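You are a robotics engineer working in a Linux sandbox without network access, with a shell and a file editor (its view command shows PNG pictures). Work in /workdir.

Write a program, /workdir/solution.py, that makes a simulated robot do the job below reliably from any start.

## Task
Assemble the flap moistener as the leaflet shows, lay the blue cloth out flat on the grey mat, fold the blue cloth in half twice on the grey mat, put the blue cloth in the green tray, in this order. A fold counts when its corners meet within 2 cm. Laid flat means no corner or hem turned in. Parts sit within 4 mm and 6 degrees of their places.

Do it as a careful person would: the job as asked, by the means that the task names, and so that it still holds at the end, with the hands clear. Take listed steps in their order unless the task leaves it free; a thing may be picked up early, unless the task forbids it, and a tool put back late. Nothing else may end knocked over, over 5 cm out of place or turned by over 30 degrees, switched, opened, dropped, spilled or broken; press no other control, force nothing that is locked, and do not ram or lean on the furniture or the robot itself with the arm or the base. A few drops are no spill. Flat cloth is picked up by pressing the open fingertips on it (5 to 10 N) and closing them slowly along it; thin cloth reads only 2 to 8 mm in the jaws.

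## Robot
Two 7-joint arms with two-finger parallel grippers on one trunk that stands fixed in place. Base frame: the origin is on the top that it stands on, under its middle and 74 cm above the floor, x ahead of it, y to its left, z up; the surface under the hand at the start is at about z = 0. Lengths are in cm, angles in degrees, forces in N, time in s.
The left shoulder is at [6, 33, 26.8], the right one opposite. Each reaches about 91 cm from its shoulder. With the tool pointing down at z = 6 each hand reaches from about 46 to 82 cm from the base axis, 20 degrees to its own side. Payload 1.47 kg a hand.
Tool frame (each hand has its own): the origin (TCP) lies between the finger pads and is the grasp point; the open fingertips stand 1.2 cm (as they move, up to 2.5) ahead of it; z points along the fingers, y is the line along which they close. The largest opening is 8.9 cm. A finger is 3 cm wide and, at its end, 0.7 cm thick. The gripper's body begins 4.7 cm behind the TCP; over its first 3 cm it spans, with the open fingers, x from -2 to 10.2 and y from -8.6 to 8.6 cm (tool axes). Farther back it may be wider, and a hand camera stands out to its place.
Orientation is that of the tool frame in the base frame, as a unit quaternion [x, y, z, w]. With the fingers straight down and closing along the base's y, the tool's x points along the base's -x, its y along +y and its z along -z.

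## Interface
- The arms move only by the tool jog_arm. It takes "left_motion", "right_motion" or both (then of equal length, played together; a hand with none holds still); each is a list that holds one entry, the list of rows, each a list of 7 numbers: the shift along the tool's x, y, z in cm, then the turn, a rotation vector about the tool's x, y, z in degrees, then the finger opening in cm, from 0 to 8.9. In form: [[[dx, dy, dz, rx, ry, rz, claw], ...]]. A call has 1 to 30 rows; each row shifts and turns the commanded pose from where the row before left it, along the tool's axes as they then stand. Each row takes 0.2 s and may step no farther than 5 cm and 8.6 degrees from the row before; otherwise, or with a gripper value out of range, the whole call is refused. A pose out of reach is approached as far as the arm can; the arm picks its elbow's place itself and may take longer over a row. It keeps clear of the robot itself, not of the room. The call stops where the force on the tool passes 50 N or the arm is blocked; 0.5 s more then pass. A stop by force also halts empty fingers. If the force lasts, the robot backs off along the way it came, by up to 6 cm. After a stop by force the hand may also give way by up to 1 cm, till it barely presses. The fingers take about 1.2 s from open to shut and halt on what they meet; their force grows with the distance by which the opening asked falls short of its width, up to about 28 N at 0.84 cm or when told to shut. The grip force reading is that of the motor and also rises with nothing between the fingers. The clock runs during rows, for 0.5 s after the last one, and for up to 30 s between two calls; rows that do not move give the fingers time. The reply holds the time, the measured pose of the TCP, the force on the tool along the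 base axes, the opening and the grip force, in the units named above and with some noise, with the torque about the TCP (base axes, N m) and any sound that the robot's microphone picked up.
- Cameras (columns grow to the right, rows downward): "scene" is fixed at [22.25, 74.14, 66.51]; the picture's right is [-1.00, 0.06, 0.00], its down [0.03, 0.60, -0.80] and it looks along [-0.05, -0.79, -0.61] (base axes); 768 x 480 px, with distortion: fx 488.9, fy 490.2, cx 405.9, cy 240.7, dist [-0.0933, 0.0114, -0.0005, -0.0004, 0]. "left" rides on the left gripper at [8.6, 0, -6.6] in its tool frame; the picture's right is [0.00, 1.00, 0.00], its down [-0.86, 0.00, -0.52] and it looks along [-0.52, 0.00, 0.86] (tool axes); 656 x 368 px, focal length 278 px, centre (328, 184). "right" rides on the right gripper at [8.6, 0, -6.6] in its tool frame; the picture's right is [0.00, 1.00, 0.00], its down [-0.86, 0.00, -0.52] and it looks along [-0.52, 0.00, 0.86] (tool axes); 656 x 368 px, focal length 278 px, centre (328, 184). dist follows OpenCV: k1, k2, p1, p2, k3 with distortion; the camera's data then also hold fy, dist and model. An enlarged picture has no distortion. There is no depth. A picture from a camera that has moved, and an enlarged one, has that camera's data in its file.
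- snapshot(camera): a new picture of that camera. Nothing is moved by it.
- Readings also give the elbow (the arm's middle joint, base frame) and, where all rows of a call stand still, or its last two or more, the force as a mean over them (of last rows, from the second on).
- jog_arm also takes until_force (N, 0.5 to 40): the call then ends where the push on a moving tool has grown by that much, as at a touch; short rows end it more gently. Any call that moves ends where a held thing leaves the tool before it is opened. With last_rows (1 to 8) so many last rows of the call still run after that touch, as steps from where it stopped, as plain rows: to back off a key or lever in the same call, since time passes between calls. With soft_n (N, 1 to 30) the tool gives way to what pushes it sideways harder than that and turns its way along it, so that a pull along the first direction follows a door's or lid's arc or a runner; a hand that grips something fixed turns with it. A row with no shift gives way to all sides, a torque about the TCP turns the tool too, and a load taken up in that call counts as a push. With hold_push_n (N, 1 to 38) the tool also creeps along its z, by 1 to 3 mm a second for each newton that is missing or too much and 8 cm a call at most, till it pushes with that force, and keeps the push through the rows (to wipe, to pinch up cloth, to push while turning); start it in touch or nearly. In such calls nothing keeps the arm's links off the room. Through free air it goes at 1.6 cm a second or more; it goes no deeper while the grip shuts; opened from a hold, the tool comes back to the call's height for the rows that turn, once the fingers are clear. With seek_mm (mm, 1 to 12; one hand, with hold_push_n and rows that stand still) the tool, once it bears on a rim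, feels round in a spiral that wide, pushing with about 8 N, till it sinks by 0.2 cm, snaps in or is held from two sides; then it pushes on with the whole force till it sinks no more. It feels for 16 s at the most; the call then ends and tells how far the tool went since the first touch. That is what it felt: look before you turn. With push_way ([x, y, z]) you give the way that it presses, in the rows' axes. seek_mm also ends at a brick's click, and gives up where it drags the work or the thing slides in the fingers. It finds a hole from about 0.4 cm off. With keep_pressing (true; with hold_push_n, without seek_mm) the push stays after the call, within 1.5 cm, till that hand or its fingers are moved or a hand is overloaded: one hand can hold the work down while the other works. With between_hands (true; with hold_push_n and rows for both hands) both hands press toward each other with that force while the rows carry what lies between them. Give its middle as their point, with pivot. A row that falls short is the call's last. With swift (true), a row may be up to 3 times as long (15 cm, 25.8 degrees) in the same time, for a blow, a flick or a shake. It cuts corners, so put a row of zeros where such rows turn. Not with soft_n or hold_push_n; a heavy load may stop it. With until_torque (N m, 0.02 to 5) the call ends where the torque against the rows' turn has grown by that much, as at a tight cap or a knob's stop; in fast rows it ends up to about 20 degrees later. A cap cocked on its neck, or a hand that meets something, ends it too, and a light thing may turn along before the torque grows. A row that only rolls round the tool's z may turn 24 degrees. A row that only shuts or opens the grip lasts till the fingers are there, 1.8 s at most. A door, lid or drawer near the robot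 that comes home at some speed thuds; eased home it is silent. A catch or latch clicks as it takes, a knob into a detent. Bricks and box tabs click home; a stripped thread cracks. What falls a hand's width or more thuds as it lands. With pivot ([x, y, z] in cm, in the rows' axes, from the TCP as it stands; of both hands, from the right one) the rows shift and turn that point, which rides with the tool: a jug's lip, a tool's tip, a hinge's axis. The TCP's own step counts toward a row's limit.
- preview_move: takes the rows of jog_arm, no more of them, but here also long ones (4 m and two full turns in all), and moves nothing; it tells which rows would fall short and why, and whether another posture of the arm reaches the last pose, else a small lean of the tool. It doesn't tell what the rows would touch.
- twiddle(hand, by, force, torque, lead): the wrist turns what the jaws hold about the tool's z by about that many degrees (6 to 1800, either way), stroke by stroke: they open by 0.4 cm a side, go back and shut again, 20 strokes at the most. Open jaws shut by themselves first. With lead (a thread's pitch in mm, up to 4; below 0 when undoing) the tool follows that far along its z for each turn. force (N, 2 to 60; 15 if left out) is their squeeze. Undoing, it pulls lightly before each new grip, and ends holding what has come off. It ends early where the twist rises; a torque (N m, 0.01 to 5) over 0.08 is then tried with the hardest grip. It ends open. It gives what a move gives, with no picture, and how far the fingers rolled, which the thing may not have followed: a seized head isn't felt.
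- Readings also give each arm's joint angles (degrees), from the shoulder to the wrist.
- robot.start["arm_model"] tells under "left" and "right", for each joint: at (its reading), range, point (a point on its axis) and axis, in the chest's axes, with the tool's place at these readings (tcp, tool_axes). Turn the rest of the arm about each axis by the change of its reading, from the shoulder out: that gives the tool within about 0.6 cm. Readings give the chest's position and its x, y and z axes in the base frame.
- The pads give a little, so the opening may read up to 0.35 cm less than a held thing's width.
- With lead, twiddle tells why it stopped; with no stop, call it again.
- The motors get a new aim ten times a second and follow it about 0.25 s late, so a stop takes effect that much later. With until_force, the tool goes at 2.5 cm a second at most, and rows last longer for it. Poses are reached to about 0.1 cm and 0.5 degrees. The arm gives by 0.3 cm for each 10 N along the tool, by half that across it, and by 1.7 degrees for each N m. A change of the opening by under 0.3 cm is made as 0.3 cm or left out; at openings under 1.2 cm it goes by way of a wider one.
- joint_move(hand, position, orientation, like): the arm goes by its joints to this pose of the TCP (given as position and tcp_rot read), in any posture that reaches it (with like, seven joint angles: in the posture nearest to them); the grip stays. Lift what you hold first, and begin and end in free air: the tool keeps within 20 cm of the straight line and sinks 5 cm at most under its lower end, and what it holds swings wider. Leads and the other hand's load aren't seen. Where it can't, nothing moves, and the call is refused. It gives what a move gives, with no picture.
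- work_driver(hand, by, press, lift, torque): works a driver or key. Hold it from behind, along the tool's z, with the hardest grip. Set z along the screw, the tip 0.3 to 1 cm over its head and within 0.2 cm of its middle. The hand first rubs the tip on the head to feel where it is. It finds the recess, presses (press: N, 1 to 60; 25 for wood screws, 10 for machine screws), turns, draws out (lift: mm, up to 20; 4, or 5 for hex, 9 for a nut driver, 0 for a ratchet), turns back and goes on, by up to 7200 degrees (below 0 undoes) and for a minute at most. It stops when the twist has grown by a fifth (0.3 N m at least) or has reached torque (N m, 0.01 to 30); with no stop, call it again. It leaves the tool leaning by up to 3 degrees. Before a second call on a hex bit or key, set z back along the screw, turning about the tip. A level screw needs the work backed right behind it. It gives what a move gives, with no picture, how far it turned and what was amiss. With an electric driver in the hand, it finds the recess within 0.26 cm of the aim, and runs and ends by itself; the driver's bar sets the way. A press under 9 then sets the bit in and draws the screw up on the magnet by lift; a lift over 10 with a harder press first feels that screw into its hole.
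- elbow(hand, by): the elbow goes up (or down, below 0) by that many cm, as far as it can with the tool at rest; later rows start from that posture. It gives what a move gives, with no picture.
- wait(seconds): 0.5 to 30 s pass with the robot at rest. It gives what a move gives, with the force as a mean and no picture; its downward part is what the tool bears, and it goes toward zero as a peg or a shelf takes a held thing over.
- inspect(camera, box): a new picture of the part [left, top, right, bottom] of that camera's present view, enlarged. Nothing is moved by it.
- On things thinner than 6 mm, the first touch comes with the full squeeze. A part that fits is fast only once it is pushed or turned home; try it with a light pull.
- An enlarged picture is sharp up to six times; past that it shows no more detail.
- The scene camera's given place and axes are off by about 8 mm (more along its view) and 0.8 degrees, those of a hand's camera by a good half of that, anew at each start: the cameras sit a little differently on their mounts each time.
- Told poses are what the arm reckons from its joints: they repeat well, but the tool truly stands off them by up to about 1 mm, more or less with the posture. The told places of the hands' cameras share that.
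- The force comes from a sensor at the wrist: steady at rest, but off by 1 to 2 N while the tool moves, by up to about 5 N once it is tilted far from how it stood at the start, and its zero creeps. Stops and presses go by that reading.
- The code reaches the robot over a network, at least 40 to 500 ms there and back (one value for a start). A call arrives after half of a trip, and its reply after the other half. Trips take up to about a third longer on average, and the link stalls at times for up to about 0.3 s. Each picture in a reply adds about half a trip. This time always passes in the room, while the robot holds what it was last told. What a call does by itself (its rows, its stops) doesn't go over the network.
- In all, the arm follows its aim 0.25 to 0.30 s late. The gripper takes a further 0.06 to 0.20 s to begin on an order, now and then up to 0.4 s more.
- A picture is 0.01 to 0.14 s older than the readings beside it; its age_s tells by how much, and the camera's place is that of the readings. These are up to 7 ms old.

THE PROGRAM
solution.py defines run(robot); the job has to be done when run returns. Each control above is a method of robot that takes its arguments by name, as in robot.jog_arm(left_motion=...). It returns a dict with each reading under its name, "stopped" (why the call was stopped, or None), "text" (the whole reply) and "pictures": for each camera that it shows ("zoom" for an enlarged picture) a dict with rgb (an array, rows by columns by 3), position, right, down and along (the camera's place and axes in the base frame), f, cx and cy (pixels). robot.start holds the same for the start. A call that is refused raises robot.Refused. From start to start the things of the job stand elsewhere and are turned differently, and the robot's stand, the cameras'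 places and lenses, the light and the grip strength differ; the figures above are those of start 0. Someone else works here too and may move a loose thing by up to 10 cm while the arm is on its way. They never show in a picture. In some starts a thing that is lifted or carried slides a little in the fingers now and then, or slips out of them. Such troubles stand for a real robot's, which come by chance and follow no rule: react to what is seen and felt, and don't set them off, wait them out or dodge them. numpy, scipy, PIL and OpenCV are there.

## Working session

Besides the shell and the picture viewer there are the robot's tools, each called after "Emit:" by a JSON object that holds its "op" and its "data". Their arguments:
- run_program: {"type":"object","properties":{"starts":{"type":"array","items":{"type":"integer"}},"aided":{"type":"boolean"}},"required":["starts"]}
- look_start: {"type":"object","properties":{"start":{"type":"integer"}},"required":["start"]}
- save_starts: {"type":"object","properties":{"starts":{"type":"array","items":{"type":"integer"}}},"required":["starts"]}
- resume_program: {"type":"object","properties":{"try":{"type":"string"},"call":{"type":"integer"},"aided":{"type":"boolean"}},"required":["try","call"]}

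Start 0 reads:
time_s: 0.0
left_position: [39.01, -3.42, 29.02]
left_tcp_rot: [0.002, 1.0, 0.001, 0.001]
left_wrist_force: [0.0, 0.0, 0.0]
left_wrist_torque: [0.0, 0.0, 0.0]
left_opening: 8.88
left_gripper_force: 0.1
left_joint angles: [43.4, 2.4, 4.5, 103.8, -0.4, 73.7, -132.1]
left_elbow: [10.41, 28.2, 55.9]
right_position: [37.16, -52.13, 33.89]
right_tcp_rot: [-0.001, 1.0, 0.0, 0.0]
right_wrist_force: [0.0, 0.0, 0.0]
right_wrist_torque: [0.0, 0.0, 0.0]
right_opening: 8.88
right_gripper_force: 0.0
right_joint angles: [-59.0, -24.0, 21.9, 120.2, 8.8, 82.3, 139.8]
right_elbow: [3.81, -25.6, 55.6]
chest position: [-0.01, 0.02, 26.81]
chest axes: [[1.0, -0.0004, 0.0], [0.0004, 1.0, 0.0], [0.0, 0.0, 1.0]]
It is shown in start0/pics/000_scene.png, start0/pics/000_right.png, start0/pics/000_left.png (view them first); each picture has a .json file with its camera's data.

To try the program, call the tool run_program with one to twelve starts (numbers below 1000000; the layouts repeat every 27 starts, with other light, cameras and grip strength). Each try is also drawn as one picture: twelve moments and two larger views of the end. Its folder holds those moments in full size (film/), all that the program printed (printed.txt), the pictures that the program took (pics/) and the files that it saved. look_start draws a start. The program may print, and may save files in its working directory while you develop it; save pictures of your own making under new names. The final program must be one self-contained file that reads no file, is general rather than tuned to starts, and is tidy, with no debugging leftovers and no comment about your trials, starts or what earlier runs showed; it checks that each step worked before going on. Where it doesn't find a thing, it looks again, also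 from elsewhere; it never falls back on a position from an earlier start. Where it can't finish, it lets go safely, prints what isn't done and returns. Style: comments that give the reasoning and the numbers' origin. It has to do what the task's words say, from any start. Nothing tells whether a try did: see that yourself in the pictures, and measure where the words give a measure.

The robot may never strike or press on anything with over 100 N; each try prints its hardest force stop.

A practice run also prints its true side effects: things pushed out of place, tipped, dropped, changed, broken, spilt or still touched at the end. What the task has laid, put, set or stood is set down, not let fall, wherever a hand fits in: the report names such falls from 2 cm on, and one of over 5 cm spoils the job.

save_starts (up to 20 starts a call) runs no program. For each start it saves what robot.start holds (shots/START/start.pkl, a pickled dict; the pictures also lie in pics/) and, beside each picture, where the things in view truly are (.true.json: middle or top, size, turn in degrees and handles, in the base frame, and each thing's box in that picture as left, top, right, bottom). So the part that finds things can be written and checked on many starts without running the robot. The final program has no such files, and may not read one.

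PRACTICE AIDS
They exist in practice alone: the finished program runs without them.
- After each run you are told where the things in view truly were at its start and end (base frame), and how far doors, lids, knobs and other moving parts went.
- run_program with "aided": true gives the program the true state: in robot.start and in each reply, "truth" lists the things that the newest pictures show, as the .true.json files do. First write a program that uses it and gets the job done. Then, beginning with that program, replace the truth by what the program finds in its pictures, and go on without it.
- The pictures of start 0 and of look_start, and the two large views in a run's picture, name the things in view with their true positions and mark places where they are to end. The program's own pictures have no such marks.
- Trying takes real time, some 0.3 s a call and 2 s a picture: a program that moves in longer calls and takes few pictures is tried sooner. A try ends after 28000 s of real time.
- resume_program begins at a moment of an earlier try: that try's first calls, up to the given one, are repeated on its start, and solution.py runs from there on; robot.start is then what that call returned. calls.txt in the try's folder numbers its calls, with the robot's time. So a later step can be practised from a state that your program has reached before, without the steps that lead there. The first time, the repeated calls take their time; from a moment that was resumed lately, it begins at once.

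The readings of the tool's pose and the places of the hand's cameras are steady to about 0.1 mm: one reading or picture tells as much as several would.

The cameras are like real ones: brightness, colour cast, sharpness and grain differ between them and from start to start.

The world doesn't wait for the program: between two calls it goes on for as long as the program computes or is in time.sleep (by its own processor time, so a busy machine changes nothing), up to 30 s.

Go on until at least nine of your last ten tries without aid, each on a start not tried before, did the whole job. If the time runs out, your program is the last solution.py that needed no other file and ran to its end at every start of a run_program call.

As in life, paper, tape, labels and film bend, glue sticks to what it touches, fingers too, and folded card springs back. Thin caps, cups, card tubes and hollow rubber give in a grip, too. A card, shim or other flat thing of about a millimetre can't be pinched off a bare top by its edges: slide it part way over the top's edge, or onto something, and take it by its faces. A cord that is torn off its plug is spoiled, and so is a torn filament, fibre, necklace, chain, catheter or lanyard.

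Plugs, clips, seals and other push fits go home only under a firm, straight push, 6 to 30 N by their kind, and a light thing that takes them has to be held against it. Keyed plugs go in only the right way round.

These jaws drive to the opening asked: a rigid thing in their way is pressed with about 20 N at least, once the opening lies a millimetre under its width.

```bash
cd /workdir; ls -laR . | head -100; nproc; free -g; python3 -c "import sys, numpy, scipy, cv2, PIL; print(sys.version, numpy.__version__, scipy.__version__, cv2.__version__)"
```

```text
.:
total 16
drwxr-xr-x  4 agent agent 4096 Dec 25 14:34 .
drwxr-xr-x 22 root  root  4096 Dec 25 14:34 ..
drwxr-xr-x  2 agent agent 4096 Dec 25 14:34 pics
drwxr-xr-x  3 agent agent 4096 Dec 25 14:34 start0

./pics:
total 8
drwxr-xr-x 2 agent agent 4096 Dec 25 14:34 .
drwxr-xr-x 4 agent agent 4096 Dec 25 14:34 ..

./start0:
total 12
drwxr-xr-x 3 agent agent 4096 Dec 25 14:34 .
drwxr-xr-x 4 agent agent 4096 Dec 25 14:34 ..
drwxr-xr-x 2 agent agent 4096 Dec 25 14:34 pics

./start0/pics:
total 1208
drwxr-xr-x 2 agent agent   4096 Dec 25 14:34 .
drwxr-xr-x 3 agent agent   4096 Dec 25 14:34 ..
-rw-r--r-- 1 agent agent    193 Jan  1  1970 000_left.json
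-rw-r--r-- 1 agent agent 274337 Jan  1  1970 000_left.png
-rw-r--r-- 1 agent agent    194 Jan  1  1970 000_right.json
-rw-r--r-- 1 agent agent 366719 Jan  1  1970 000_right.png
-rw-r--r-- 1 agent agent    275 Jan  1  1970 000_scene.json
-rw-r--r-- 1 agent agent 572576 Jan  1  1970 000_scene.png
2
               total        used        free      shared  buff/cache   available
Mem:               3           0           3           0           0           3
Swap:              0           0           0
3.13.15 (main, Aug  5 2026, 12:25:43) [GCC 15.3.0] 2.3.5 1.16.1 4.12.0
```

View /workdir/start0/pics/000_scene.png

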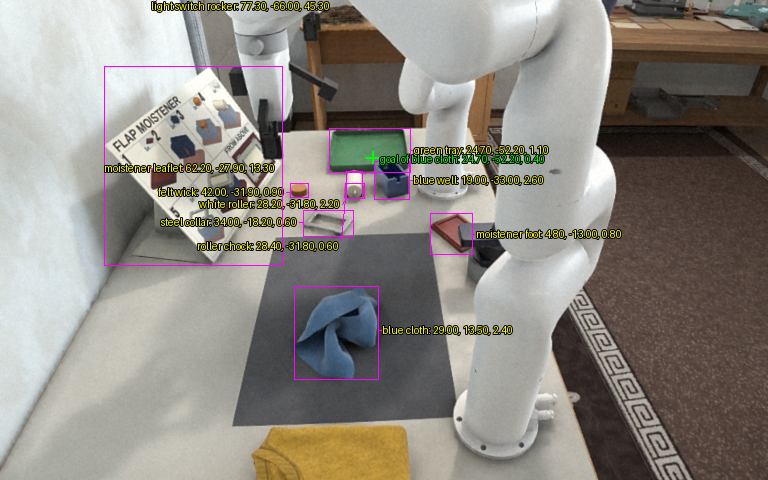

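View /workdir/start0/pics/000_right.png

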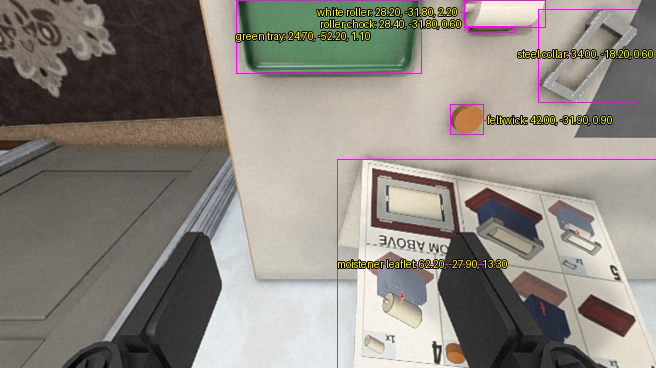

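View /workdir/start0/pics/000_left.png

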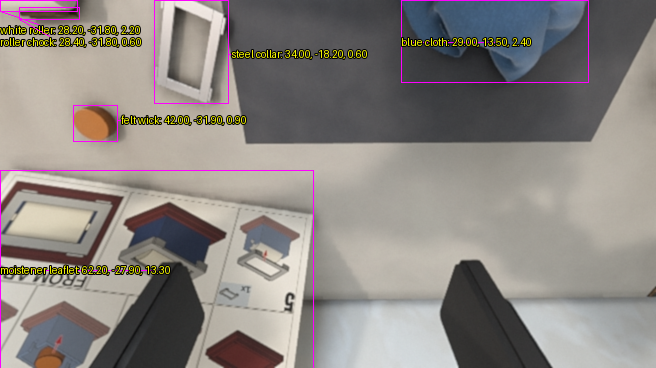

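Emit:
{"op": "save_starts", "data": {"starts": [0,1,2,3,4,5,6,7,8,9,10,11,12,13]}}

```text
shots/0: start.pkl, pics/000_scene.true.json, pics/000_right.true.json, pics/000_left.true.json
shots/1: start.pkl, pics/000_scene.true.json, pics/000_right.true.json, pics/000_left.true.json
shots/2: start.pkl, pics/000_scene.true.json, pics/000_right.true.json, pics/000_left.true.json
shots/3: start.pkl, pics/000_scene.true.json, pics/000_right.true.json, pics/000_left.true.json
shots/4: start.pkl, pics/000_scene.true.json, pics/000_right.true.json, pics/000_left.true.json
shots/5: start.pkl, pics/000_scene.true.json, pics/000_right.true.json, pics/000_left.true.json
shots/6: start.pkl, pics/000_scene.true.json, pics/000_right.true.json, pics/000_left.true.json
shots/7: start.pkl, pics/000_scene.true.json, pics/000_right.true.json, pics/000_left.true.json
shots/8: start.pkl, pics/000_scene.true.json, pics/000_right.true.json, pics/000_left.true.json
shots/9: start.pkl, pics/000_scene.true.json, pics/000_right.true.json, pics/000_left.true.json
shots/10: start.pkl, pics/000_scene.true.json, pics/000_right.true.json, pics/000_left.true.json
shots/11: start.pkl, pics/000_scene.true.json, pics/000_right.true.json, pics/000_left.true.json
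shots/12: start.pkl, pics/000_scene.true.json, pics/000_right.true.json, pics/000_left.true.json
shots/13: start.pkl, pics/000_scene.true.json, pics/000_right.true.json, pics/000_left.true.json
```

```bash
cd /workdir; cat start0/pics/*.json; echo; ls -R shots | head -40
```

```text
{"position": [30.34, -3.42, 35.65], "right": [0.0039, 1.0, 0.0007], "down": [0.8547, -0.0037, 0.5192], "along": [0.5192, -0.0014, -0.8546], "f": 277.5, "cx": 328.0, "cy": 184.0, "age_s": 0.093}{"position": [28.51, -52.14, 40.49], "right": [-0.0017, 1.0, -0.0008], "down": [0.8561, 0.0019, 0.5169], "along": [0.5169, 0.0002, -0.8561], "f": 277.5, "cx": 328.0, "cy": 184.0, "age_s": 0.097}{"position": [22.25, 74.14, 66.51], "right": [-0.9984, 0.0568, 0.0], "down": [0.0344, 0.6046, -0.7958], "along": [-0.0452, -0.7945, -0.6056], "f": 488.9, "cx": 405.9, "cy": 240.7, "fy": 490.2, "dist": [-0.0933, 0.0114, -0.0005, -0.0004, 0], "model": "radial", "age_s": 0.087}
shots:
0
1
10
11
12
13
2
3
4
5
6
7
8
9

shots/0:
pics
start.pkl

shots/0/pics:
000_left.json
000_left.png
000_left.true.json
000_right.json
000_right.png
000_right.true.json
000_scene.json
000_scene.png
000_scene.true.json

shots/1:
pics
start.pkl

shots/1/pics:
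000_left.json
000_left.png
000_left.true.json
000_right.json
```

Emit:
{"op": "save_starts", "data": {"starts": [14,15,16,17,18,19,20,21,22,23,24,25,26,27,28]}}

```text
shots/14: start.pkl, pics/000_scene.true.json, pics/000_right.true.json, pics/000_left.true.json
shots/15: start.pkl, pics/000_scene.true.json, pics/000_right.true.json, pics/000_left.true.json
shots/16: start.pkl, pics/000_scene.true.json, pics/000_right.true.json, pics/000_left.true.json
shots/17: start.pkl, pics/000_scene.true.json, pics/000_right.true.json, pics/000_left.true.json
shots/18: start.pkl, pics/000_scene.true.json, pics/000_right.true.json, pics/000_left.true.json
shots/19: start.pkl, pics/000_scene.true.json, pics/000_right.true.json, pics/000_left.true.json
shots/20: start.pkl, pics/000_scene.true.json, pics/000_right.true.json, pics/000_left.true.json
shots/21: start.pkl, pics/000_scene.true.json, pics/000_right.true.json, pics/000_left.true.json
shots/22: start.pkl, pics/000_scene.true.json, pics/000_right.true.json, pics/000_left.true.json
shots/23: start.pkl, pics/000_scene.true.json, pics/000_right.true.json, pics/000_left.true.json
shots/24: start.pkl, pics/000_scene.true.json, pics/000_right.true.json, pics/000_left.true.json
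shots/25: start.pkl, pics/000_scene.true.json, pics/000_right.true.json, pics/000_left.true.json
shots/26: start.pkl, pics/000_scene.true.json, pics/000_right.true.json, pics/000_left.true.json
shots/27: start.pkl, pics/000_scene.true.json, pics/000_right.true.json, pics/000_left.true.json
shots/28: start.pkl, pics/000_scene.true.json, pics/000_right.true.json, pics/000_left.true.json
```

```bash
cd /workdir; cat shots/0/pics/000_scene.true.json; echo; python3 -c "
import pickle
d=pickle.load(open('shots/0/start.pkl','rb'))
for k,v in d.items():
    if k=='pictures':
        for c,p in v.items(): print(c,{a:(b.shape if hasattr(b,'shape') else b) for a,b in p.items()})
    else: print(k,':',v)
"
```

```text
{"time_s": 0.0, "things": [{"name": "moistener foot", "centre": [4.8, -13.0, 0.8], "size": [11.2, 8.0, 1.6], "yaw": -59.0, "tilt": 0, "foot_top_z": [0.0, 1.6], "box": [430, 213, 472, 254]}, {"name": "blue well", "centre": [19.0, -33.0, 2.6], "size": [8.4, 5.6, 5.2], "yaw": -69.0, "tilt": 0, "foot_top_z": [0.0, 5.2], "box": [374, 161, 409, 199]}, {"name": "felt wick", "centre": [42.0, -31.9, 0.9], "size": [4.0, 4.0, 1.7], "yaw": -134.0, "tilt": 0, "foot_top_z": [0.0, 1.7], "box": [290, 183, 308, 197]}, {"name": "white roller", "centre": [28.2, -31.8, 2.2], "size": [3.8, 3.8, 8.8], "yaw": 1.0, "tilt": 90, "foot_top_z": [0.1, 4.2], "box": [346, 171, 362, 198]}, {"name": "steel collar", "centre": [34.0, -18.2, 0.6], "size": [9.8, 6.3, 1.1], "yaw": -23.0, "tilt": 0, "foot_top_z": [0.0, 1.1], "box": [303, 210, 353, 236]}, {"name": "blue cloth", "centre": [29.0, 13.5, 2.4], "corners": [[26.5, 2.8, 0.3], [37.4, 17.7, 0.9], [27.4, 24.1, 0.1], [23.6, 7.5, 1.1]], "top_z": 6.6, "own_corners": [[24.6, 15.4, 0.1], [26.5, 2.8, 0.3], [25.1, 12.8, 6.0], [27.4, 24.1, 0.1]], "lies_open":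 0.23, "box": [294, 286, 378, 379]}, {"name": "green tray", "top": [24.7, -52.2, 0.4], "size": [20.8, 20.8], "yaw": -89.0}, {"name": "green tray", "centre": [24.7, -52.2, 1.1], "size": [21.4, 21.4, 2.2], "yaw": -89.0, "tilt": 0, "foot_top_z": [0.0, 2.2], "box": [329, 128, 410, 172]}, {"name": "moistener leaflet", "centre": [62.2, -27.9, 13.3], "size": [42.0, 19.3, 26.5], "yaw": -101.0, "tilt": 0, "foot_top_z": [0.0, 26.5], "box": [104, 66, 282, 265]}, {"name": "roller chock", "centre": [28.4, -31.8, 0.6], "size": [5.0, 4.8, 1.2], "yaw": -89.0, "tilt": 0, "foot_top_z": [0.0, 1.2], "box": [345, 183, 364, 198]}, {"name": "light switch rocker", "centre": [77.3, -66.0, 45.3], "handles": [[77.4, -66.0, 43.3]], "moves": "turns", "axis": [0.0, -1.0, 0.0], "pivot": [77.5, -66.0, 45.3], "now": 7.0, "shut_open": [-7.0, 7.0], "box": [151, -25, 162, -10]}]}
stopped : None
text : time_s: 0.0
left_position: [39.01, -3.42, 29.02]
left_tcp_rot: [0.002, 1.0, 0.001, 0.001]
left_wrist_force: [0.0, 0.0, 0.0]
left_wrist_torque: [0.0, 0.0, 0.0]
left_opening: 8.88
left_gripper_force: 0.1
left_joint angles: [43.4, 2.4, 4.5, 103.8, -0.4, 73.7, -132.1]
left_elbow: [10.41, 28.2, 55.9]
right_position: [37.16, -52.13, 33.89]
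right_tcp_rot: [-0.001, 1.0, 0.0, 0.0]
right_wrist_force: [0.0, 0.0, 0.0]
right_wrist_torque: [0.0, 0.0, 0.0]
right_opening: 8.88
right_gripper_force: 0.0
right_joint angles: [-59.0, -24.0, 21.9, 120.2, 8.8, 82.3, 139.8]
right_elbow: [3.81, -25.6, 55.6]
chest position: [-0.01, 0.02, 26.81]
chest axes: [[1.0, -0.0004, 0.0], [0.0004, 1.0, 0.0], [0.0, 0.0, 1.0]]
time_s : 0.0
left_position : [39.01, -3.42, 29.02]
left_tcp_rot : [0.002, 1.0, 0.001, 0.001]
left_wrist_force : [0.0, 0.0, 0.0]
left_wrist_torque : [0.0, 0.0, 0.0]
left_opening : 8.88
left_gripper_force : 0.1
left_joint angles : [43.4, 2.4, 4.5, 103.8, -0.4, 73.7, -132.1]
left_elbow : [10.41, 28.2, 55.9]
right_position : [37.16, -52.13, 33.89]
right_tcp_rot : [-0.001, 1.0, 0.0, 0.0]
right_wrist_force : [0.0, 0.0, 0.0]
right_wrist_torque : [0.0, 0.0, 0.0]
right_opening : 8.88
right_gripper_force : 0.0
right_joint angles : [-59.0, -24.0, 21.9, 120.2, 8.8, 82.3, 139.8]
right_elbow : [3.81, -25.6, 55.6]
chest position : [-0.01, 0.02, 26.81]
chest axes : [[1.0, -0.0004, 0.0], [0.0004, 1.0, 0.0], [0.0, 0.0, 1.0]]
scene {'position': (3,), 'right': (3,), 'down': (3,), 'along': (3,), 'f': 488.9, 'cx': 405.9, 'cy': 240.7, 'fy': 490.2, 'dist': (5,), 'model': 'radial', 'age_s': 0.087, 'rgb': (480, 768, 3)}
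right {'position': (3,), 'right': (3,), 'down': (3,), 'along': (3,), 'f': 277.5, 'cx': 328.0, 'cy': 184.0, 'age_s': 0.097, 'rgb': (368, 656, 3)}
left {'position': (3,), 'right': (3,), 'down': (3,), 'along': (3,), 'f': 277.5, 'cx': 328.0, 'cy': 184.0, 'age_s': 0.093, 'rgb': (368, 656, 3)}
arm_model : {'left': {'at': [43.45, 2.44, 4.53, 103.84, -0.39, 73.7, -132.13], 'range': [[-175.0, 175.0], [-116.0, 118.0], [-175.0, 175.0], [-3.0, 181.0], [-175.0, 175.0], [-95.0, 178.0], [-175.0, 175.0]], 'point': [[6.0, 33.0, 0.0], [6.0, 33.0, 0.0], [6.91, 32.14, 29.28], [10.42, 28.24, 29.05], [33.88, 2.2, 26.89], [33.88, 2.2, 26.89], [38.98, -3.43, 17.2]], 'axis': [[0.0, 0.0, -1.0], [0.6877, 0.726, 0.0], [-0.031, 0.0293, -0.9991], [0.7428, 0.6695, -0.0034], [-0.6419, 0.7137, 0.2803], [0.7441, 0.6681, 0.0031], [-0.0026, -0.0018, 1.0]], 'slides': [False, False, False, False, False, False, False], 'tcp': [39.02, -3.41, 2.22], 'tool_axes': [[-1.0, 0.0036, -0.0026], [0.0036, 1.0, 0.0018], [0.0026, 0.0018, -1.0]]}, 'right': {'at': [-59.04, -23.95, 21.89, 120.18, 8.79, 82.32, 139.84], 'range': [[-175.0, 175.0], [-116.0, 118.0], [-175.0, 175.0], [-3.0, 181.0], [-175.0, 175.0], [-95.0, 178.0], [-175.0, 175.0]], 'point': [[6.0, -33.0, 0.0], [6.0, -33.0, 0.0], [-0.12, -22.8, 26.78], [3.85, -25.61, 28.76], [31.37, -47.21, 31.77], [31.37, -47.21, 31.77], [37.19, -52.1, 22.06]], 'axis': [[0.0, 0.0, 1.0], [0.8575, 0.5144, 0.0], [-0.2089, 0.3482, 0.9139], [0.6204, 0.7696, -0.1514], [0.7585, -0.6378, -0.1338], [0.6436, 0.7654, 0.0], [-0.0001, 0.0001, -1.0]], 'slides': [False, False, False, False, False, False, False], 'tcp': [37.19, -52.1, 7.09], 'tool_axes': [[-1.0, -0.0018, 0.0001], [-0.0018, 1.0, 0.0001], [-0.0001, 0.0001, -1.0]]}}
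```

```bash
cd /workdir; mkdir -p dev view; cat > dev/mont.py <<'E'
import sys, numpy as np, cv2
def mont(files, cols, out, scale=1.0, labels=None):
    ims=[cv2.imread(f) if isinstance(f,str) else f for f in files]
    ims=[cv2.resize(i,None,fx=scale,fy=scale,interpolation=cv2.INTER_AREA if scale<1 else cv2.INTER_CUBIC) for i in ims]
    h=max(i.shape[0] for i in ims); w=max(i.shape[1] for i in ims)
    rows=(len(ims)+cols-1)//cols
    M=np.zeros((rows*h,cols*w,3),np.uint8)
    for k,i in enumerate(ims):
        r,c=divmod(k,cols); M[r*h:r*h+i.shape[0],c*w:c*w+i.shape[1]]=i
        if labels: cv2.putText(M,str(labels[k]),(c*w+4,r*h+18),0,0.6,(0,255,255),2)
    cv2.imwrite(out,M)
if __name__=='__main__':
    out,cols,scale=sys.argv[1],int(sys.argv[2]),float(sys.argv[3])
    fs=sys.argv[4:]
    mont(fs,cols,out,scale,[f.replace('/pics','')[-28:] for f in fs])
E
python3 dev/mont.py view/a.png 3 0.85 shots/{0,1,2,3,4,5,6,7,8}/pics/000_scene.png
python3 dev/mont.py view/b.png 3 0.85 shots/{9,10,11,12,13,14,15,16,17}/pics/000_scene.png
python3 dev/mont.py view/c.png 3 0.85 shots/{18,19,20,21,22,23,24,25,26}/pics/000_scene.png
python3 - <<'E'
import json,pickle
for s in range(29):
    t={}
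    for c in ['scene','left','right']:
        for x in json.load(open(f'shots/{s}/pics/000_{c}.true.json'))['things']:
            t[x['name']]=x
    d=pickle.load(open(f'shots/{s}/start.pkl','rb'))
    print('==',s,d['left_position'],d['right_position'],d['pictures']['scene']['position'],d['chest position'])
    for n,x in t.items():
        if 'cloth' in n and 'own_corners' in x: print('   ',n,x['centre'],x['own_corners'],x['top_z'],x['lies_open'])
        else: print('   ',n,x.get('centre'),x.get('size'),x.get('yaw'),x.get('tilt'))
E
```

```text
== 0 [39.01, -3.42, 29.02] [37.16, -52.13, 33.89] [22.25 74.14 66.51] [-0.01, 0.02, 26.81]
    moistener foot [4.8, -13.0, 0.8] [11.2, 8.0, 1.6] -59.0 0
    blue well [19.0, -33.0, 2.6] [8.4, 5.6, 5.2] -69.0 0
    felt wick [42.0, -31.9, 0.9] [4.0, 4.0, 1.7] -134.0 0
    white roller [28.2, -31.8, 2.2] [3.8, 3.8, 8.8] 1.0 90
    steel collar [34.0, -18.2, 0.6] [9.8, 6.3, 1.1] -23.0 0
    blue cloth [29.0, 13.5, 2.4] [[24.6, 15.4, 0.1], [26.5, 2.8, 0.3], [25.1, 12.8, 6.0], [27.4, 24.1, 0.1]] 6.6 0.23
    green tray [24.7, -52.2, 1.1] [21.4, 21.4, 2.2] -89.0 0
    moistener leaflet [62.2, -27.9, 13.3] [42.0, 19.3, 26.5] -101.0 0
    roller chock [28.4, -31.8, 0.6] [5.0, 4.8, 1.2] -89.0 0
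    light switch rocker [77.3, -66.0, 45.3] None None None
== 1 [37.02, 12.82, 35.31] [36.76, -28.11, 35.6] [-16.67  34.92  98.66] [-0.01, -0.01, 26.8]
    moistener foot [19.8, -6.2, 0.8] [11.2, 8.0, 1.6] -89.0 0
    blue well [42.1, -23.9, 2.6] [8.4, 5.6, 5.2] -5.0 0
    felt wick [42.5, -6.4, 0.9] [4.0, 4.0, 1.7] 162.0 0
    white roller [27.7, -20.9, 2.2] [3.8, 3.8, 8.8] -4.0 90
    steel collar [14.1, -21.6, 0.6] [9.8, 6.3, 1.1] -102.0 0
    blue cloth [25.2, 21.4, 2.3] [[20.6, 22.4, 0.1], [25.5, 10.9, 0.2], [22.1, 20.7, 4.4], [19.8, 28.8, 0.1]] 6.5 0.22
    grey mat None [46.0, 34.0] -90.0 None
    green tray [26.7, -42.4, 1.1] [21.4, 21.4, 2.2] -93.0 0
    roller chock [27.9, -20.9, 0.6] [5.0, 4.8, 1.2] -94.0 0
    moistener leaflet [62.1, -18.4, 13.3] [42.0, 19.3, 26.5] -82.0 0
== 2 [36.34, 14.65, 35.22] [37.19, -12.08, 34.02] [ 17.85 -87.48  68.25] [0.0, 0.01, 26.82]
    moistener foot [27.2, -5.6, 0.8] [11.2, 8.0, 1.6] -102.0 0
    blue well [13.4, -9.4, 2.6] [8.4, 5.6, 5.2] -169.0 0
    felt wick [44.9, -14.4, 0.9] [4.0, 4.0, 1.7] 135.0 0
    white roller [22.8, -19.8, 2.2] [3.8, 3.8, 8.8] 7.0 90
    steel collar [42.2, -2.9, 0.6] [9.8, 6.3, 1.1] 50.0 0
    blue cloth [22.9, 27.0, 2.3] [[18.5, 28.2, 0.1], [20.4, 15.8, 0.2], [19.0, 28.8, 5.5], [19.7, 36.5, 0.1]] 6.1 0.26
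    grey mat None [46.0, 34.0] -90.0 None
    green tray [24.9, -39.0, 1.1] [21.4, 21.4, 2.2] -96.0 0
    moistener leaflet [62.9, -13.5, 13.3] [42.0, 19.3, 26.5] -86.0 0
    roller chock [23.0, -19.8, 0.6] [5.0, 4.8, 1.2] -84.0 0
== 3 [38.47, -7.21, 35.34] [6.85, -73.03, 29.46] [  49.13 -114.13   78.28] [0.02, -0.01, 26.79]
    moistener foot [19.2, -39.1, 0.8] [11.2, 8.0, 1.6] 60.0 0
    blue well [33.7, -48.3, 2.6] [8.4, 5.6, 5.2] -84.0 0
    felt wick [53.1, -32.0, 0.9] [4.0, 4.0, 1.7] -149.0 0
    white roller [38.5, -33.4, 2.2] [3.8, 3.8, 8.8] 46.0 90
    steel collar [44.3, -18.9, 0.6] [9.8, 6.3, 1.1] -71.0 0
    blue cloth [13.6, -7.1, 2.3] [[9.0, -9.0, 0.3], [19.6, -15.6, 0.2], [11.3, -12.6, 4.6], [5.7, -2.5, 0.1]] 7.1 0.22
    green tray None [20.8, 20.8] -43.0 None
    moistener leaflet [61.0, -8.6, 13.3] [42.0, 19.3, 26.5] -52.0 0
    roller chock [38.7, -33.3, 0.6] [5.0, 4.8, 1.2] -44.0 0
== 4 [44.28, 13.66, 29.13] [34.68, -18.17, 35.47] [-22.28  40.05  95.84] [0.01, 0.01, 26.8]
    moistener foot [20.0, -5.3, 0.8] [11.2, 8.0, 1.6] -138.0 0
    blue well [10.2, -19.6, 2.6] [8.4, 5.6, 5.2] -179.0 0
    felt wick [37.7, -20.2, 0.9] [4.0, 4.0, 1.7] 110.0 0
    white roller [28.0, -20.0, 2.2] [3.8, 3.8, 8.8] 12.0 90
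    steel collar [38.0, -6.5, 0.6] [9.8, 6.3, 1.1] -105.0 0
    blue cloth [21.4, 25.7, 2.3] [[16.3, 27.6, 0.3], [19.1, 15.5, 0.2], [17.5, 24.9, 4.7], [18.8, 31.7, 0.1]] 6.8 0.21
    green tray [27.6, -38.2, 1.1] [21.4, 21.4, 2.2] -86.0 0
    moistener leaflet [57.7, -17.2, 13.3] [42.0, 19.3, 26.5] -82.0 0
    roller chock [28.1, -19.9, 0.6] [5.0, 4.8, 1.2] -79.0 0
== 5 [37.06, 12.71, 33.71] [41.25, -20.9, 27.82] [  0.54  -2.73 117.29] [-0.01, -0.02, 26.81]
    moistener foot [26.2, -7.3, 0.8] [11.2, 8.0, 1.6] -179.0 0
    blue well [2.9, -14.0, 2.6] [8.4, 5.6, 5.2] 49.0 0
    felt wick [38.6, -19.2, 0.9] [4.0, 4.0, 1.7] -36.0 0
    white roller [18.2, -21.0, 2.2] [3.8, 3.8, 8.8] 0.0 90
    steel collar [40.1, -7.5, 0.6] [9.8, 6.3, 1.1] -83.0 0
    blue cloth [28.6, 22.8, 2.3] [[25.7, 25.3, 0.1], [28.1, 12.7, 0.9], [26.0, 23.3, 5.3], [24.8, 31.8, 0.1]] 6.6 0.22
    grey mat None [46.0, 34.0] -90.0 None
    green tray [28.0, -43.8, 1.1] [21.4, 21.4, 2.2] -89.0 0
    moistener leaflet [58.1, -16.3, 13.3] [42.0, 19.3, 26.5] -89.0 0
    roller chock [18.3, -21.0, 0.6] [5.0, 4.8, 1.2] -91.0 0
== 6 [38.71, 51.1, 32.05] [45.77, 6.99, 25.47] [127.96  31.14  72.04] [-0.01, 0.0, 26.8]
    moistener foot [46.1, 12.2, 0.8] [11.2, 8.0, 1.6] 31.0 0
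    blue well [48.9, 32.4, 2.6] [8.4, 5.6, 5.2] 53.0 0
    felt wick [60.2, 22.5, 0.9] [4.0, 4.0, 1.7] -66.0 0
    white roller [39.4, 44.5, 2.2] [3.8, 3.8, 8.8] 143.0 90
    steel collar [36.3, 24.8, 0.6] [9.8, 6.3, 1.1] -70.0 0
    blue cloth [20.0, 0.9, 2.6] [[21.3, -3.1, 1.6], [29.0, 7.0, 0.2], [24.6, -2.3, 3.0], [14.4, -7.9, 0.1]] 7.0 0.21
    grey mat None [46.0, 34.0] 45.0 None
    green tray [58.7, 52.0, 1.1] [21.4, 21.4, 2.2] 39.0 0
    moistener leaflet [26.9, 58.4, 13.3] [42.0, 19.3, 26.5] 39.0 0
    roller chock [39.3, 44.6, 0.6] [5.0, 4.8, 1.2] 52.0 0
== 7 [38.88, 4.24, 30.57] [44.5, -31.84, 26.67] [-34.49  35.52  92.21] [0.0, 0.01, 26.81]
    moistener foot [15.9, -9.1, 0.8] [11.2, 8.0, 1.6] 7.0 0
    blue well [22.3, -25.0, 2.6] [8.4, 5.6, 5.2] -87.0 0
    felt wick [14.9, -18.8, 0.9] [4.0, 4.0, 1.7] 72.0 0
    white roller [30.6, -25.0, 2.2] [3.8, 3.8, 8.8] 1.0 90
    steel collar [36.5, -11.7, 0.6] [9.8, 6.3, 1.1] 3.0 0
    blue cloth [29.0, 23.1, 2.5] [[24.0, 24.8, 0.5], [27.3, 12.5, 0.3], [23.8, 21.7, 5.0], [27.1, 31.2, 0.1]] 7.8 0.2
    green tray [27.0, -43.2, 1.1] [21.4, 21.4, 2.2] -82.0 0
    moistener leaflet [58.3, -12.1, 13.3] [42.0, 19.3, 26.5] -83.0 0
    roller chock [30.8, -25.0, 0.6] [5.0, 4.8, 1.2] -90.0 0
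== 8 [45.57, -8.11, 27.4] [37.64, -51.86, 30.53] [  50.23 -157.97  137.46] [0.0, -0.01, 26.8]
    moistener foot [26.1, -35.0, 0.8] [11.2, 8.0, 1.6] 104.0 0
    blue well [41.0, -55.2, 2.6] [8.4, 5.6, 5.2] 144.0 0
    felt wick [49.0, -23.8, 0.9] [4.0, 4.0, 1.7] 147.0 0
    white roller [42.1, -42.0, 2.2] [3.8, 3.8, 8.8] 47.0 90
    steel collar [43.0, -30.4, 0.6] [9.8, 6.3, 1.1] 126.0 0
    blue cloth [7.1, -14.3, 2.7] [[4.7, -15.5, 0.1], [16.2, -20.2, 0.4], [4.2, -16.8, 4.2], [-2.1, -11.6, 0.1]] 7.9 0.18
    grey mat None [46.0, 34.0] -45.0 None
    green tray [60.3, -50.9, 1.1] [21.4, 21.4, 2.2] -39.0 0
    moistener leaflet [63.4, -13.7, 13.3] [42.0, 19.3, 26.5] -47.0 0
    roller chock [42.2, -41.8, 0.6] [5.0, 4.8, 1.2] -43.0 0
== 9 [38.99, -3.53, 27.53] [47.18, -45.58, 27.24] [ -5.98  16.92 115.63] [-0.02, -0.02, 26.79]
    moistener foot [1.0, -16.6, 0.8] [11.2, 8.0, 1.6] 169.0 0
    blue well [16.4, -22.5, 2.6] [8.4, 5.6, 5.2] -67.0 0
    felt wick [32.6, -27.9, 0.9] [4.0, 4.0, 1.7] 74.0 0
    white roller [25.0, -29.2, 2.2] [3.8, 3.8, 8.8] 4.0 90
    steel collar [29.9, -12.4, 0.6] [9.8, 6.3, 1.1] 167.0 0
    blue cloth [27.0, 17.4, 2.5] [[22.9, 18.3, 0.6], [26.2, 6.4, 0.2], [21.4, 15.6, 5.4], [22.6, 24.8, 0.1]] 7.0 0.22
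    grey mat None [46.0, 34.0] -90.0 None
    green tray [28.3, -47.8, 1.1] [21.4, 21.4, 2.2] -84.0 0
    moistener leaflet [56.2, -19.9, 13.3] [42.0, 19.3, 26.5] -95.0 0
    roller chock [25.1, -29.2, 0.6] [5.0, 4.8, 1.2] -86.0 0
== 10 [38.68, 6.12, 31.48] [43.38, -33.02, 31.41] [-41.27 -69.81 112.89] [-0.01, -0.0, 26.81]
    moistener foot [25.0, -9.8, 0.8] [11.2, 8.0, 1.6] -98.0 0
    felt wick [13.7, -7.3, 0.9] [4.0, 4.0, 1.7] 178.0 0
    white roller [35.8, -23.5, 2.2] [3.8, 3.8, 8.8] -15.0 90
    steel collar [37.3, -5.6, 0.6] [9.8, 6.3, 1.1] 117.0 0
    blue cloth [34.1, 21.0, 2.4] [[30.1, 22.6, 0.9], [30.6, 11.4, 0.2], [27.6, 20.2, 3.1], [32.0, 29.0, 0.1]] 7.6 0.2
    grey mat None [46.0, 34.0] -90.0 None
    roller chock [35.9, -23.5, 0.6] [5.0, 4.8, 1.2] -105.0 0
    moistener leaflet [66.6, -17.5, 13.3] [42.0, 19.3, 26.5] -91.0 0
    green tray [27.9, -43.5, 1.1] [21.4, 21.4, 2.2] -96.0 0
    light switch rocker [77.4, -56.0, 45.3] None None None
== 11 [45.19, 10.37, 27.34] [39.27, -24.5, 32.33] [-10.18 -26.27 109.1 ] [0.02, -0.01, 26.8]
    moistener foot [23.6, -11.7, 0.8] [11.2, 8.0, 1.6] -170.0 0
    blue well [42.4, -24.7, 2.6] [8.4, 5.6, 5.2] 147.0 0
    felt wick [7.2, -19.4, 0.9] [4.0, 4.0, 1.7] 45.0 0
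    white roller [26.8, -24.9, 2.2] [3.8, 3.8, 8.8] -5.0 90
    steel collar [38.2, -8.8, 0.6] [9.8, 6.3, 1.1] -111.0 0
    blue cloth [24.7, 22.6, 2.1] [[20.3, 21.7, 0.1], [25.9, 11.3, 0.6], [21.8, 22.0, 4.9], [20.5, 32.9, 0.3]] 5.6 0.27
    grey mat None [46.0, 34.0] -90.0 None
    green tray [31.8, -42.2, 1.1] [21.4, 21.4, 2.2] -87.0 0
    moistener leaflet [59.2, -14.8, 13.3] [42.0, 19.3, 26.5] -89.0 0
    roller chock [27.0, -24.9, 0.6] [5.0, 4.8, 1.2] -96.0 0
== 12 [48.57, -8.87, 25.11] [6.85, -73.03, 33.14] [ 58.   -90.32  97.81] [-0.0, -0.0, 26.82]
    moistener foot [25.5, -39.3, 0.8] [11.2, 8.0, 1.6] -74.0 0
    blue well [32.0, -56.2, 2.6] [8.4, 5.6, 5.2] 180.0 0
    felt wick [40.9, -21.5, 0.9] [4.0, 4.0, 1.7] 126.0 0
    white roller [44.8, -40.0, 2.2] [3.8, 3.8, 8.8] 72.0 90
    steel collar [35.2, -31.0, 0.6] [9.8, 6.3, 1.1] -28.0 0
    blue cloth [12.4, -11.2, 2.4] [[8.2, -13.5, 0.7], [19.2, -19.7, 0.2], [9.8, -15.6, 5.6], [4.0, -6.4, 0.1]] 6.6 0.23
    green tray None [20.8, 20.8] -51.0 None
    moistener leaflet [68.4, -10.8, 13.3] [42.0, 19.3, 26.5] -47.0 0
    roller chock [44.9, -39.8, 0.6] [5.0, 4.8, 1.2] -19.0 0
== 13 [38.79, 5.19, 29.45] [43.63, -35.61, 27.43] [  1.97 -14.59 118.37] [-0.01, -0.0, 26.79]
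    moistener foot [11.2, -6.9, 0.8] [11.2, 8.0, 1.6] -97.0 0
    blue well [21.1, -21.2, 2.6] [8.4, 5.6, 5.2] -96.0 0
    felt wick [6.6, -19.4, 0.9] [4.0, 4.0, 1.7] 94.0 0
    white roller [28.4, -27.7, 2.2] [3.8, 3.8, 8.8] -5.0 90
    steel collar [36.2, -7.3, 0.6] [9.8, 6.3, 1.1] 14.0 0
    blue cloth [25.8, 22.7, 2.3] [[21.4, 24.4, 0.4], [24.5, 12.3, 0.2], [22.0, 21.9, 4.5], [22.3, 32.1, 0.1]] 6.5 0.22
    grey mat None [46.0, 34.0] -90.0 None
    green tray [34.4, -45.7, 1.1] [21.4, 21.4, 2.2] -90.0 0
    roller chock [28.6, -27.7, 0.6] [5.0, 4.8, 1.2] -96.0 0
    moistener leaflet [63.9, -14.8, 13.3] [42.0, 19.3, 26.5] -88.0 0
== 14 [36.94, 13.01, 35.1] [45.69, -31.53, 27.2] [-31.24  63.01 118.6 ] [-0.01, -0.01, 26.81]
    moistener foot [21.6, -11.6, 0.8] [11.2, 8.0, 1.6] 76.0 0
    blue well [9.7, -15.9, 2.6] [8.4, 5.6, 5.2] -48.0 0
    felt wick [47.6, -2.2, 0.9] [4.0, 4.0, 1.7] 162.0 0
    white roller [35.9, -23.3, 2.2] [3.8, 3.8, 8.8] 13.0 90
    steel collar [34.4, -10.2, 0.6] [9.8, 6.3, 1.1] -97.0 0
    blue cloth [31.3, 22.1, 2.2] [[26.9, 23.0, 0.2], [28.1, 11.1, 0.2], [27.2, 22.6, 4.8], [26.1, 30.6, 0.1]] 6.3 0.26
    grey mat None [46.0, 34.0] -90.0 None
    green tray [27.9, -44.0, 1.1] [21.4, 21.4, 2.2] -93.0 0
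    moistener leaflet [63.8, -21.9, 13.3] [42.0, 19.3, 26.5] -92.0 0
    roller chock [36.0, -23.2, 0.6] [5.0, 4.8, 1.2] -78.0 0
    light switch rocker [77.3, -56.0, 45.3] None None None
== 15 [42.87, 17.21, 28.23] [40.48, -22.42, 31.97] [-23.68 -51.03  97.18] [-0.0, -0.01, 26.8]
    moistener foot [16.9, -5.3, 0.8] [11.2, 8.0, 1.6] -115.0 0
    blue well [4.6, -11.0, 2.6] [8.4, 5.6, 5.2] -70.0 0
    felt wick [44.3, -8.3, 0.9] [4.0, 4.0, 1.7] -24.0 0
    white roller [32.4, -24.0, 2.2] [3.8, 3.8, 8.8] 16.0 90
    steel collar [33.6, -6.8, 0.6] [9.8, 6.3, 1.1] 83.0 0
    blue cloth [25.4, 22.5, 2.5] [[21.5, 25.0, 0.1], [22.7, 12.0, 0.2], [21.7, 23.0, 3.9], [26.9, 35.5, 0.1]] 7.1 0.24
    grey mat None [46.0, 34.0] -90.0 None
    moistener leaflet [60.6, -14.5, 13.3] [42.0, 19.3, 26.5] -92.0 0
    roller chock [32.5, -23.9, 0.6] [5.0, 4.8, 1.2] -75.0 0
    green tray [28.8, -43.8, 1.1] [21.4, 21.4, 2.2] -97.0 0
== 16 [45.88, 5.94, 24.86] [38.1, -34.79, 35.73] [ -3.99   9.83 113.31] [-0.0, -0.01, 26.81]
    moistener foot [16.3, -11.0, 0.8] [11.2, 8.0, 1.6] -131.0 0
    blue well [21.5, -27.7, 2.6] [8.4, 5.6, 5.2] -81.0 0
    felt wick [3.3, -21.1, 0.9] [4.0, 4.0, 1.7] -158.0 0
    white roller [31.7, -27.0, 2.2] [3.8, 3.8, 8.8] 24.0 90
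    steel collar [31.3, -8.2, 0.6] [9.8, 6.3, 1.1] -19.0 0
    blue cloth [25.3, 23.3, 2.3] [[20.9, 25.2, 0.1], [23.0, 12.5, 0.2], [19.3, 22.8, 4.5], [23.5, 34.8, 0.1]] 5.9 0.23
    green tray [32.4, -45.1, 1.1] [21.4, 21.4, 2.2] -88.0 0
    moistener leaflet [66.7, -18.4, 13.3] [42.0, 19.3, 26.5] -90.0 0
    roller chock [31.8, -26.9, 0.6] [5.0, 4.8, 1.2] -67.0 0
== 17 [46.27, -0.14, 25.44] [44.89, -46.3, 30.21] [  0.67  -6.97 118.25] [-0.01, 0.01, 26.79]
    moistener foot [10.7, -11.5, 0.8] [11.2, 8.0, 1.6] -59.0 0
    blue well [28.2, -19.4, 2.6] [8.4, 5.6, 5.2] -13.0 0
    felt wick [41.9, -30.9, 0.9] [4.0, 4.0, 1.7] -46.0 0
    white roller [28.2, -30.2, 2.2] [3.8, 3.8, 8.8] 11.0 90
    steel collar [39.4, -18.7, 0.6] [9.8, 6.3, 1.1] -66.0 0
    blue cloth [27.2, 13.6, 2.4] [[25.1, 16.6, 0.1], [24.3, 3.1, 0.2], [23.0, 14.8, 4.7], [25.2, 24.0, 0.1]] 7.8 0.21
    moistener leaflet [60.9, -22.1, 13.3] [42.0, 19.3, 26.5] -101.0 0
    green tray [27.2, -48.7, 1.1] [21.4, 21.4, 2.2] -82.0 0
    roller chock [28.3, -30.2, 0.6] [5.0, 4.8, 1.2] -79.0 0
== 18 [46.28, -0.65, 27.43] [35.35, -53.44, 32.95] [  71.38 -169.35  116.77] [-0.01, -0.0, 26.8]
    moistener foot [23.7, -43.7, 0.8] [11.2, 8.0, 1.6] -13.0 0
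    blue well [34.6, -51.0, 2.6] [8.4, 5.6, 5.2] 46.0 0
    felt wick [33.2, -28.7, 0.9] [4.0, 4.0, 1.7] 113.0 0
    white roller [44.1, -40.7, 2.2] [3.8, 3.8, 8.8] 18.0 90
    steel collar [40.0, -21.1, 0.6] [9.8, 6.3, 1.1] -163.0 0
    blue cloth [11.4, -10.8, 2.4] [[7.7, -10.6, 0.2], [14.3, -20.6, 0.2], [6.9, -14.5, 3.8], [5.2, -3.3, 0.1]] 7.1 0.2
    green tray [57.9, -52.6, 1.1] [21.4, 21.4, 2.2] -45.0 0
    moistener leaflet [65.3, -15.3, 13.3] [42.0, 19.3, 26.5] -43.0 0
    roller chock [44.2, -40.7, 0.6] [5.0, 4.8, 1.2] -72.0 0
== 19 [56.7, 6.63, 26.03] [42.47, -25.99, 34.07] [-14.88  42.16  91.61] [0.0, 0.02, 26.78]
    moistener foot [26.6, -10.8, 0.8] [11.2, 8.0, 1.6] -168.0 0
    blue well [15.2, -22.6, 2.6] [8.4, 5.6, 5.2] -116.0 0
    felt wick [35.9, -24.7, 0.9] [4.0, 4.0, 1.7] 96.0 0
    white roller [28.5, -26.7, 2.2] [3.8, 3.8, 8.8] 17.0 90
    steel collar [41.6, -7.7, 0.6] [9.8, 6.3, 1.1] -32.0 0
    green tray [26.9, -45.1, 1.1] [21.4, 21.4, 2.2] -90.0 0
    moistener leaflet [65.4, -18.2, 13.3] [42.0, 19.3, 26.5] -86.0 0
    roller chock [28.6, -26.6, 0.6] [5.0, 4.8, 1.2] -73.0 0
== 20 [43.13, 16.77, 27.16] [41.7, -20.06, 27.75] [-16.69  11.27 111.06] [-0.01, -0.01, 26.79]
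    moistener foot [16.2, -2.3, 0.8] [11.2, 8.0, 1.6] 66.0 0
    blue well [20.2, -18.7, 2.6] [8.4, 5.6, 5.2] -66.0 0
    felt wick [42.0, -7.3, 0.9] [4.0, 4.0, 1.7] -39.0 0
    white roller [42.8, -18.8, 2.2] [3.8, 3.8, 8.8] 34.0 90
    steel collar [32.2, -4.3, 0.6] [9.8, 6.3, 1.1] -10.0 0
    blue cloth [31.3, 26.6, 2.1] [[28.0, 27.6, 0.1], [31.1, 15.6, 0.2], [28.5, 27.5, 4.7], [28.5, 38.4, 0.2]] 5.5 0.27
    grey mat None [46.0, 34.0] -90.0 None
    green tray [31.8, -38.0, 1.1] [21.4, 21.4, 2.2] -89.0 0
    moistener leaflet [59.5, -15.5, 13.3] [42.0, 19.3, 26.5] -93.0 0
    roller chock [43.0, -18.7, 0.6] [5.0, 4.8, 1.2] -56.0 0
== 21 [38.62, 6.47, 29.14] [57.54, -33.37, 25.48] [-38.91  39.58  83.67] [-0.0, -0.01, 26.79]
    moistener foot [11.3, -8.0, 0.8] [11.2, 8.0, 1.6] -108.0 0
    blue well [19.5, -21.3, 2.6] [8.4, 5.6, 5.2] 32.0 0
    felt wick [43.1, -11.3, 0.9] [4.0, 4.0, 1.7] 94.0 0
    white roller [32.1, -25.8, 2.2] [3.8, 3.8, 8.8] 29.0 90
    steel collar [29.5, -10.0, 0.6] [9.8, 6.3, 1.1] -170.0 0
    blue cloth [28.9, 18.6, 2.7] [[24.4, 19.4, 0.1], [30.7, 7.9, 0.2], [23.3, 17.4, 4.6], [25.7, 30.3, 0.1]] 7.9 0.23
    moistener leaflet [62.0, -19.1, 13.3] [42.0, 19.3, 26.5] -78.0 0
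    roller chock [32.3, -25.8, 0.6] [5.0, 4.8, 1.2] -61.0 0
    green tray [28.3, -43.4, 1.1] [21.4, 21.4, 2.2] -93.0 0
== 22 [38.87, -4.76, 27.69] [40.1, -50.01, 32.54] [  39.42 -118.86   69.37] [0.0, -0.01, 26.81]
    moistener foot [24.0, -39.8, 0.8] [11.2, 8.0, 1.6] 152.0 0
    blue well [35.8, -48.6, 2.6] [8.4, 5.6, 5.2] 152.0 0
    felt wick [39.3, -22.7, 0.9] [4.0, 4.0, 1.7] 37.0 0
    white roller [47.4, -36.3, 2.2] [3.8, 3.8, 8.8] 51.0 90
    steel collar [33.6, -30.2, 0.6] [9.8, 6.3, 1.1] -19.0 0
    blue cloth [14.8, -2.8, 2.2] [[11.4, -3.7, 0.1], [21.9, -10.6, 0.2], [11.9, -6.4, 4.6], [6.2, 0.9, 0.1]] 7.0 0.23
    grey mat None [46.0, 34.0] -45.0 None
    green tray [61.1, -49.5, 1.1] [21.4, 21.4, 2.2] -54.0 0
    roller chock [47.5, -36.2, 0.6] [5.0, 4.8, 1.2] -39.0 0
    moistener leaflet [67.3, -16.7, 13.3] [42.0, 19.3, 26.5] -37.0 0
== 23 [37.93, 9.89, 29.03] [32.57, -21.72, 35.69] [ 12.98 -81.5   83.27] [-0.0, 0.01, 26.8]
    moistener foot [16.4, -10.3, 0.8] [11.2, 8.0, 1.6] -79.0 0
    blue well [18.7, -26.7, 2.6] [8.4, 5.6, 5.2] 178.0 0
    felt wick [28.8, -12.5, 0.9] [4.0, 4.0, 1.7] 130.0 0
    white roller [32.9, -23.1, 2.2] [3.8, 3.8, 8.8] -3.0 90
    steel collar [40.0, -10.8, 0.6] [9.8, 6.3, 1.1] -140.0 0
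    blue cloth [27.6, 22.7, 2.5] [[23.8, 23.4, 1.0], [26.3, 12.1, 0.2], [24.0, 23.7, 5.5], [24.5, 33.7, 0.1]] 6.4 0.24
    grey mat None [46.0, 34.0] -90.0 None
    green tray [31.5, -43.7, 1.1] [21.4, 21.4, 2.2] -93.0 0
    roller chock [33.1, -23.1, 0.6] [5.0, 4.8, 1.2] -93.0 0
    moistener leaflet [63.1, -15.7, 13.3] [42.0, 19.3, 26.5] -80.0 0
== 24 [37.72, 10.51, 31.34] [37.3, -27.46, 31.81] [ -4.24   4.41 114.12] [-0.02, 0.0, 26.81]
    moistener foot [26.4, -11.4, 0.8] [11.2, 8.0, 1.6] -88.0 0
    blue well [14.5, -15.5, 2.6] [8.4, 5.6, 5.2] 78.0 0
    felt wick [37.5, -27.2, 0.9] [4.0, 4.0, 1.7] 6.0 0
    white roller [22.2, -25.5, 2.2] [3.8, 3.8, 8.8] 0.0 90
    steel collar [36.9, -7.4, 0.6] [9.8, 6.3, 1.1] -109.0 0
    blue cloth [24.4, 21.0, 2.3] [[19.8, 21.8, 0.1], [25.2, 10.1, 0.2], [20.5, 19.6, 4.6], [17.8, 27.2, 0.1]] 6.9 0.22
    grey mat None [46.0, 34.0] -90.0 None
    green tray [27.8, -44.9, 1.1] [21.4, 21.4, 2.2] -93.0 0
    moistener leaflet [58.5, -22.0, 13.3] [42.0, 19.3, 26.5] -97.0 0
    roller chock [22.4, -25.5, 0.6] [5.0, 4.8, 1.2] -91.0 0
== 25 [38.49, -7.35, 31.79] [6.82, -73.05, 34.52] [  30.84 -118.64   78.48] [0.01, -0.01, 26.78]
    moistener foot [23.8, -44.1, 0.8] [11.2, 8.0, 1.6] 54.0 0
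    blue well [31.5, -54.8, 2.6] [8.4, 5.6, 5.2] -67.0 0
    felt wick [45.6, -31.4, 0.9] [4.0, 4.0, 1.7] -71.0 0
    white roller [37.6, -43.3, 2.2] [3.8, 3.8, 8.8] 44.0 90
    steel collar [38.4, -23.3, 0.6] [9.8, 6.3, 1.1] 145.0 0
    blue cloth [13.2, -4.5, 2.5] [[8.8, -6.1, 1.1], [19.1, -13.9, 0.2], [9.7, -8.0, 5.4], [5.7, 4.1, 0.1]] 6.3 0.23
    grey mat None [46.0, 34.0] -45.0 None
    green tray None [20.8, 20.8] -40.0 None
    moistener leaflet [63.9, -9.8, 13.3] [42.0, 19.3, 26.5] -47.0 0
== 26 [38.64, 6.28, 33.72] [47.0, -28.81, 25.53] [-33.07  46.42  80.56] [-0.01, 0.0, 26.81]
    moistener foot [18.6, -9.3, 0.8] [11.2, 8.0, 1.6] -127.0 0
    blue well [19.7, -22.8, 2.6] [8.4, 5.6, 5.2] 47.0 0
    felt wick [43.2, -11.1, 0.9] [4.0, 4.0, 1.7] -133.0 0
    white roller [31.6, -25.9, 2.2] [3.8, 3.8, 8.8] -4.0 90
    steel collar [33.8, -11.9, 0.6] [9.8, 6.3, 1.1] -107.0 0
    blue cloth [24.0, 22.4, 2.5] [[22.3, 24.1, 0.1], [24.8, 12.3, 0.2], [18.3, 23.2, 4.0], [19.1, 30.9, 0.1]] 7.9 0.2
    grey mat None [46.0, 34.0] -90.0 None
    green tray [27.0, -44.1, 1.1] [21.4, 21.4, 2.2] -92.0 0
    moistener leaflet [64.9, -21.6, 13.3] [42.0, 19.3, 26.5] -89.0 0
    roller chock [31.7, -25.9, 0.6] [5.0, 4.8, 1.2] -95.0 0
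== 27 [38.92, -4.0, 28.96] [38.2, -47.11, 35.25] [-5.3500e+00 -9.0000e-02  1.1622e+02] [0.0, 0.0, 26.8]
    moistener foot [4.8, -13.0, 0.8] [11.2, 8.0, 1.6] -59.0 0
    blue well [19.0, -33.0, 2.6] [8.4, 5.6, 5.2] -69.0 0
    felt wick [42.0, -31.9, 0.9] [4.0, 4.0, 1.7] -133.0 0
    white roller [28.3, -31.8, 2.2] [3.8, 3.8, 8.8] 1.0 90
    steel collar [34.0, -18.2, 0.6] [9.8, 6.3, 1.1] -23.0 0
    blue cloth [29.0, 13.5, 2.4] [[24.6, 15.4, 0.1], [26.5, 2.8, 0.3], [25.1, 12.8, 6.0], [27.4, 24.1, 0.1]] 6.6 0.23
    grey mat None [46.0, 34.0] -90.0 None
    green tray [24.7, -52.2, 1.1] [21.4, 21.4, 2.2] -89.0 0
    moistener leaflet [62.2, -27.9, 13.3] [42.0, 19.3, 26.5] -101.0 0
    roller chock [28.4, -31.8, 0.6] [5.0, 4.8, 1.2] -89.0 0
== 28 [38.77, 5.32, 30.91] [37.27, -27.46, 31.28] [ -9.79 -27.12 146.06] [-0.01, 0.0, 26.8]
    moistener foot [19.8, -6.2, 0.8] [11.2, 8.0, 1.6] -89.0 0
    blue well [42.1, -23.9, 2.6] [8.4, 5.6, 5.2] -5.0 0
    felt wick [42.5, -6.4, 0.9] [4.0, 4.0, 1.7] 162.0 0
    white roller [27.7, -20.9, 2.2] [3.8, 3.8, 8.8] -4.0 90
    steel collar [14.1, -21.6, 0.6] [9.8, 6.3, 1.1] -102.0 0
    blue cloth [25.2, 21.4, 2.3] [[20.6, 22.4, 0.1], [25.5, 10.9, 0.2], [22.1, 20.7, 4.4], [19.8, 28.8, 0.1]] 6.5 0.22
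    green tray [26.7, -42.4, 1.1] [21.4, 21.4, 2.2] -93.0 0
    roller chock [27.9, -20.9, 0.6] [5.0, 4.8, 1.2] -94.0 0
    moistener leaflet [62.1, -18.4, 13.3] [42.0, 19.3, 26.5] -82.0 0
```

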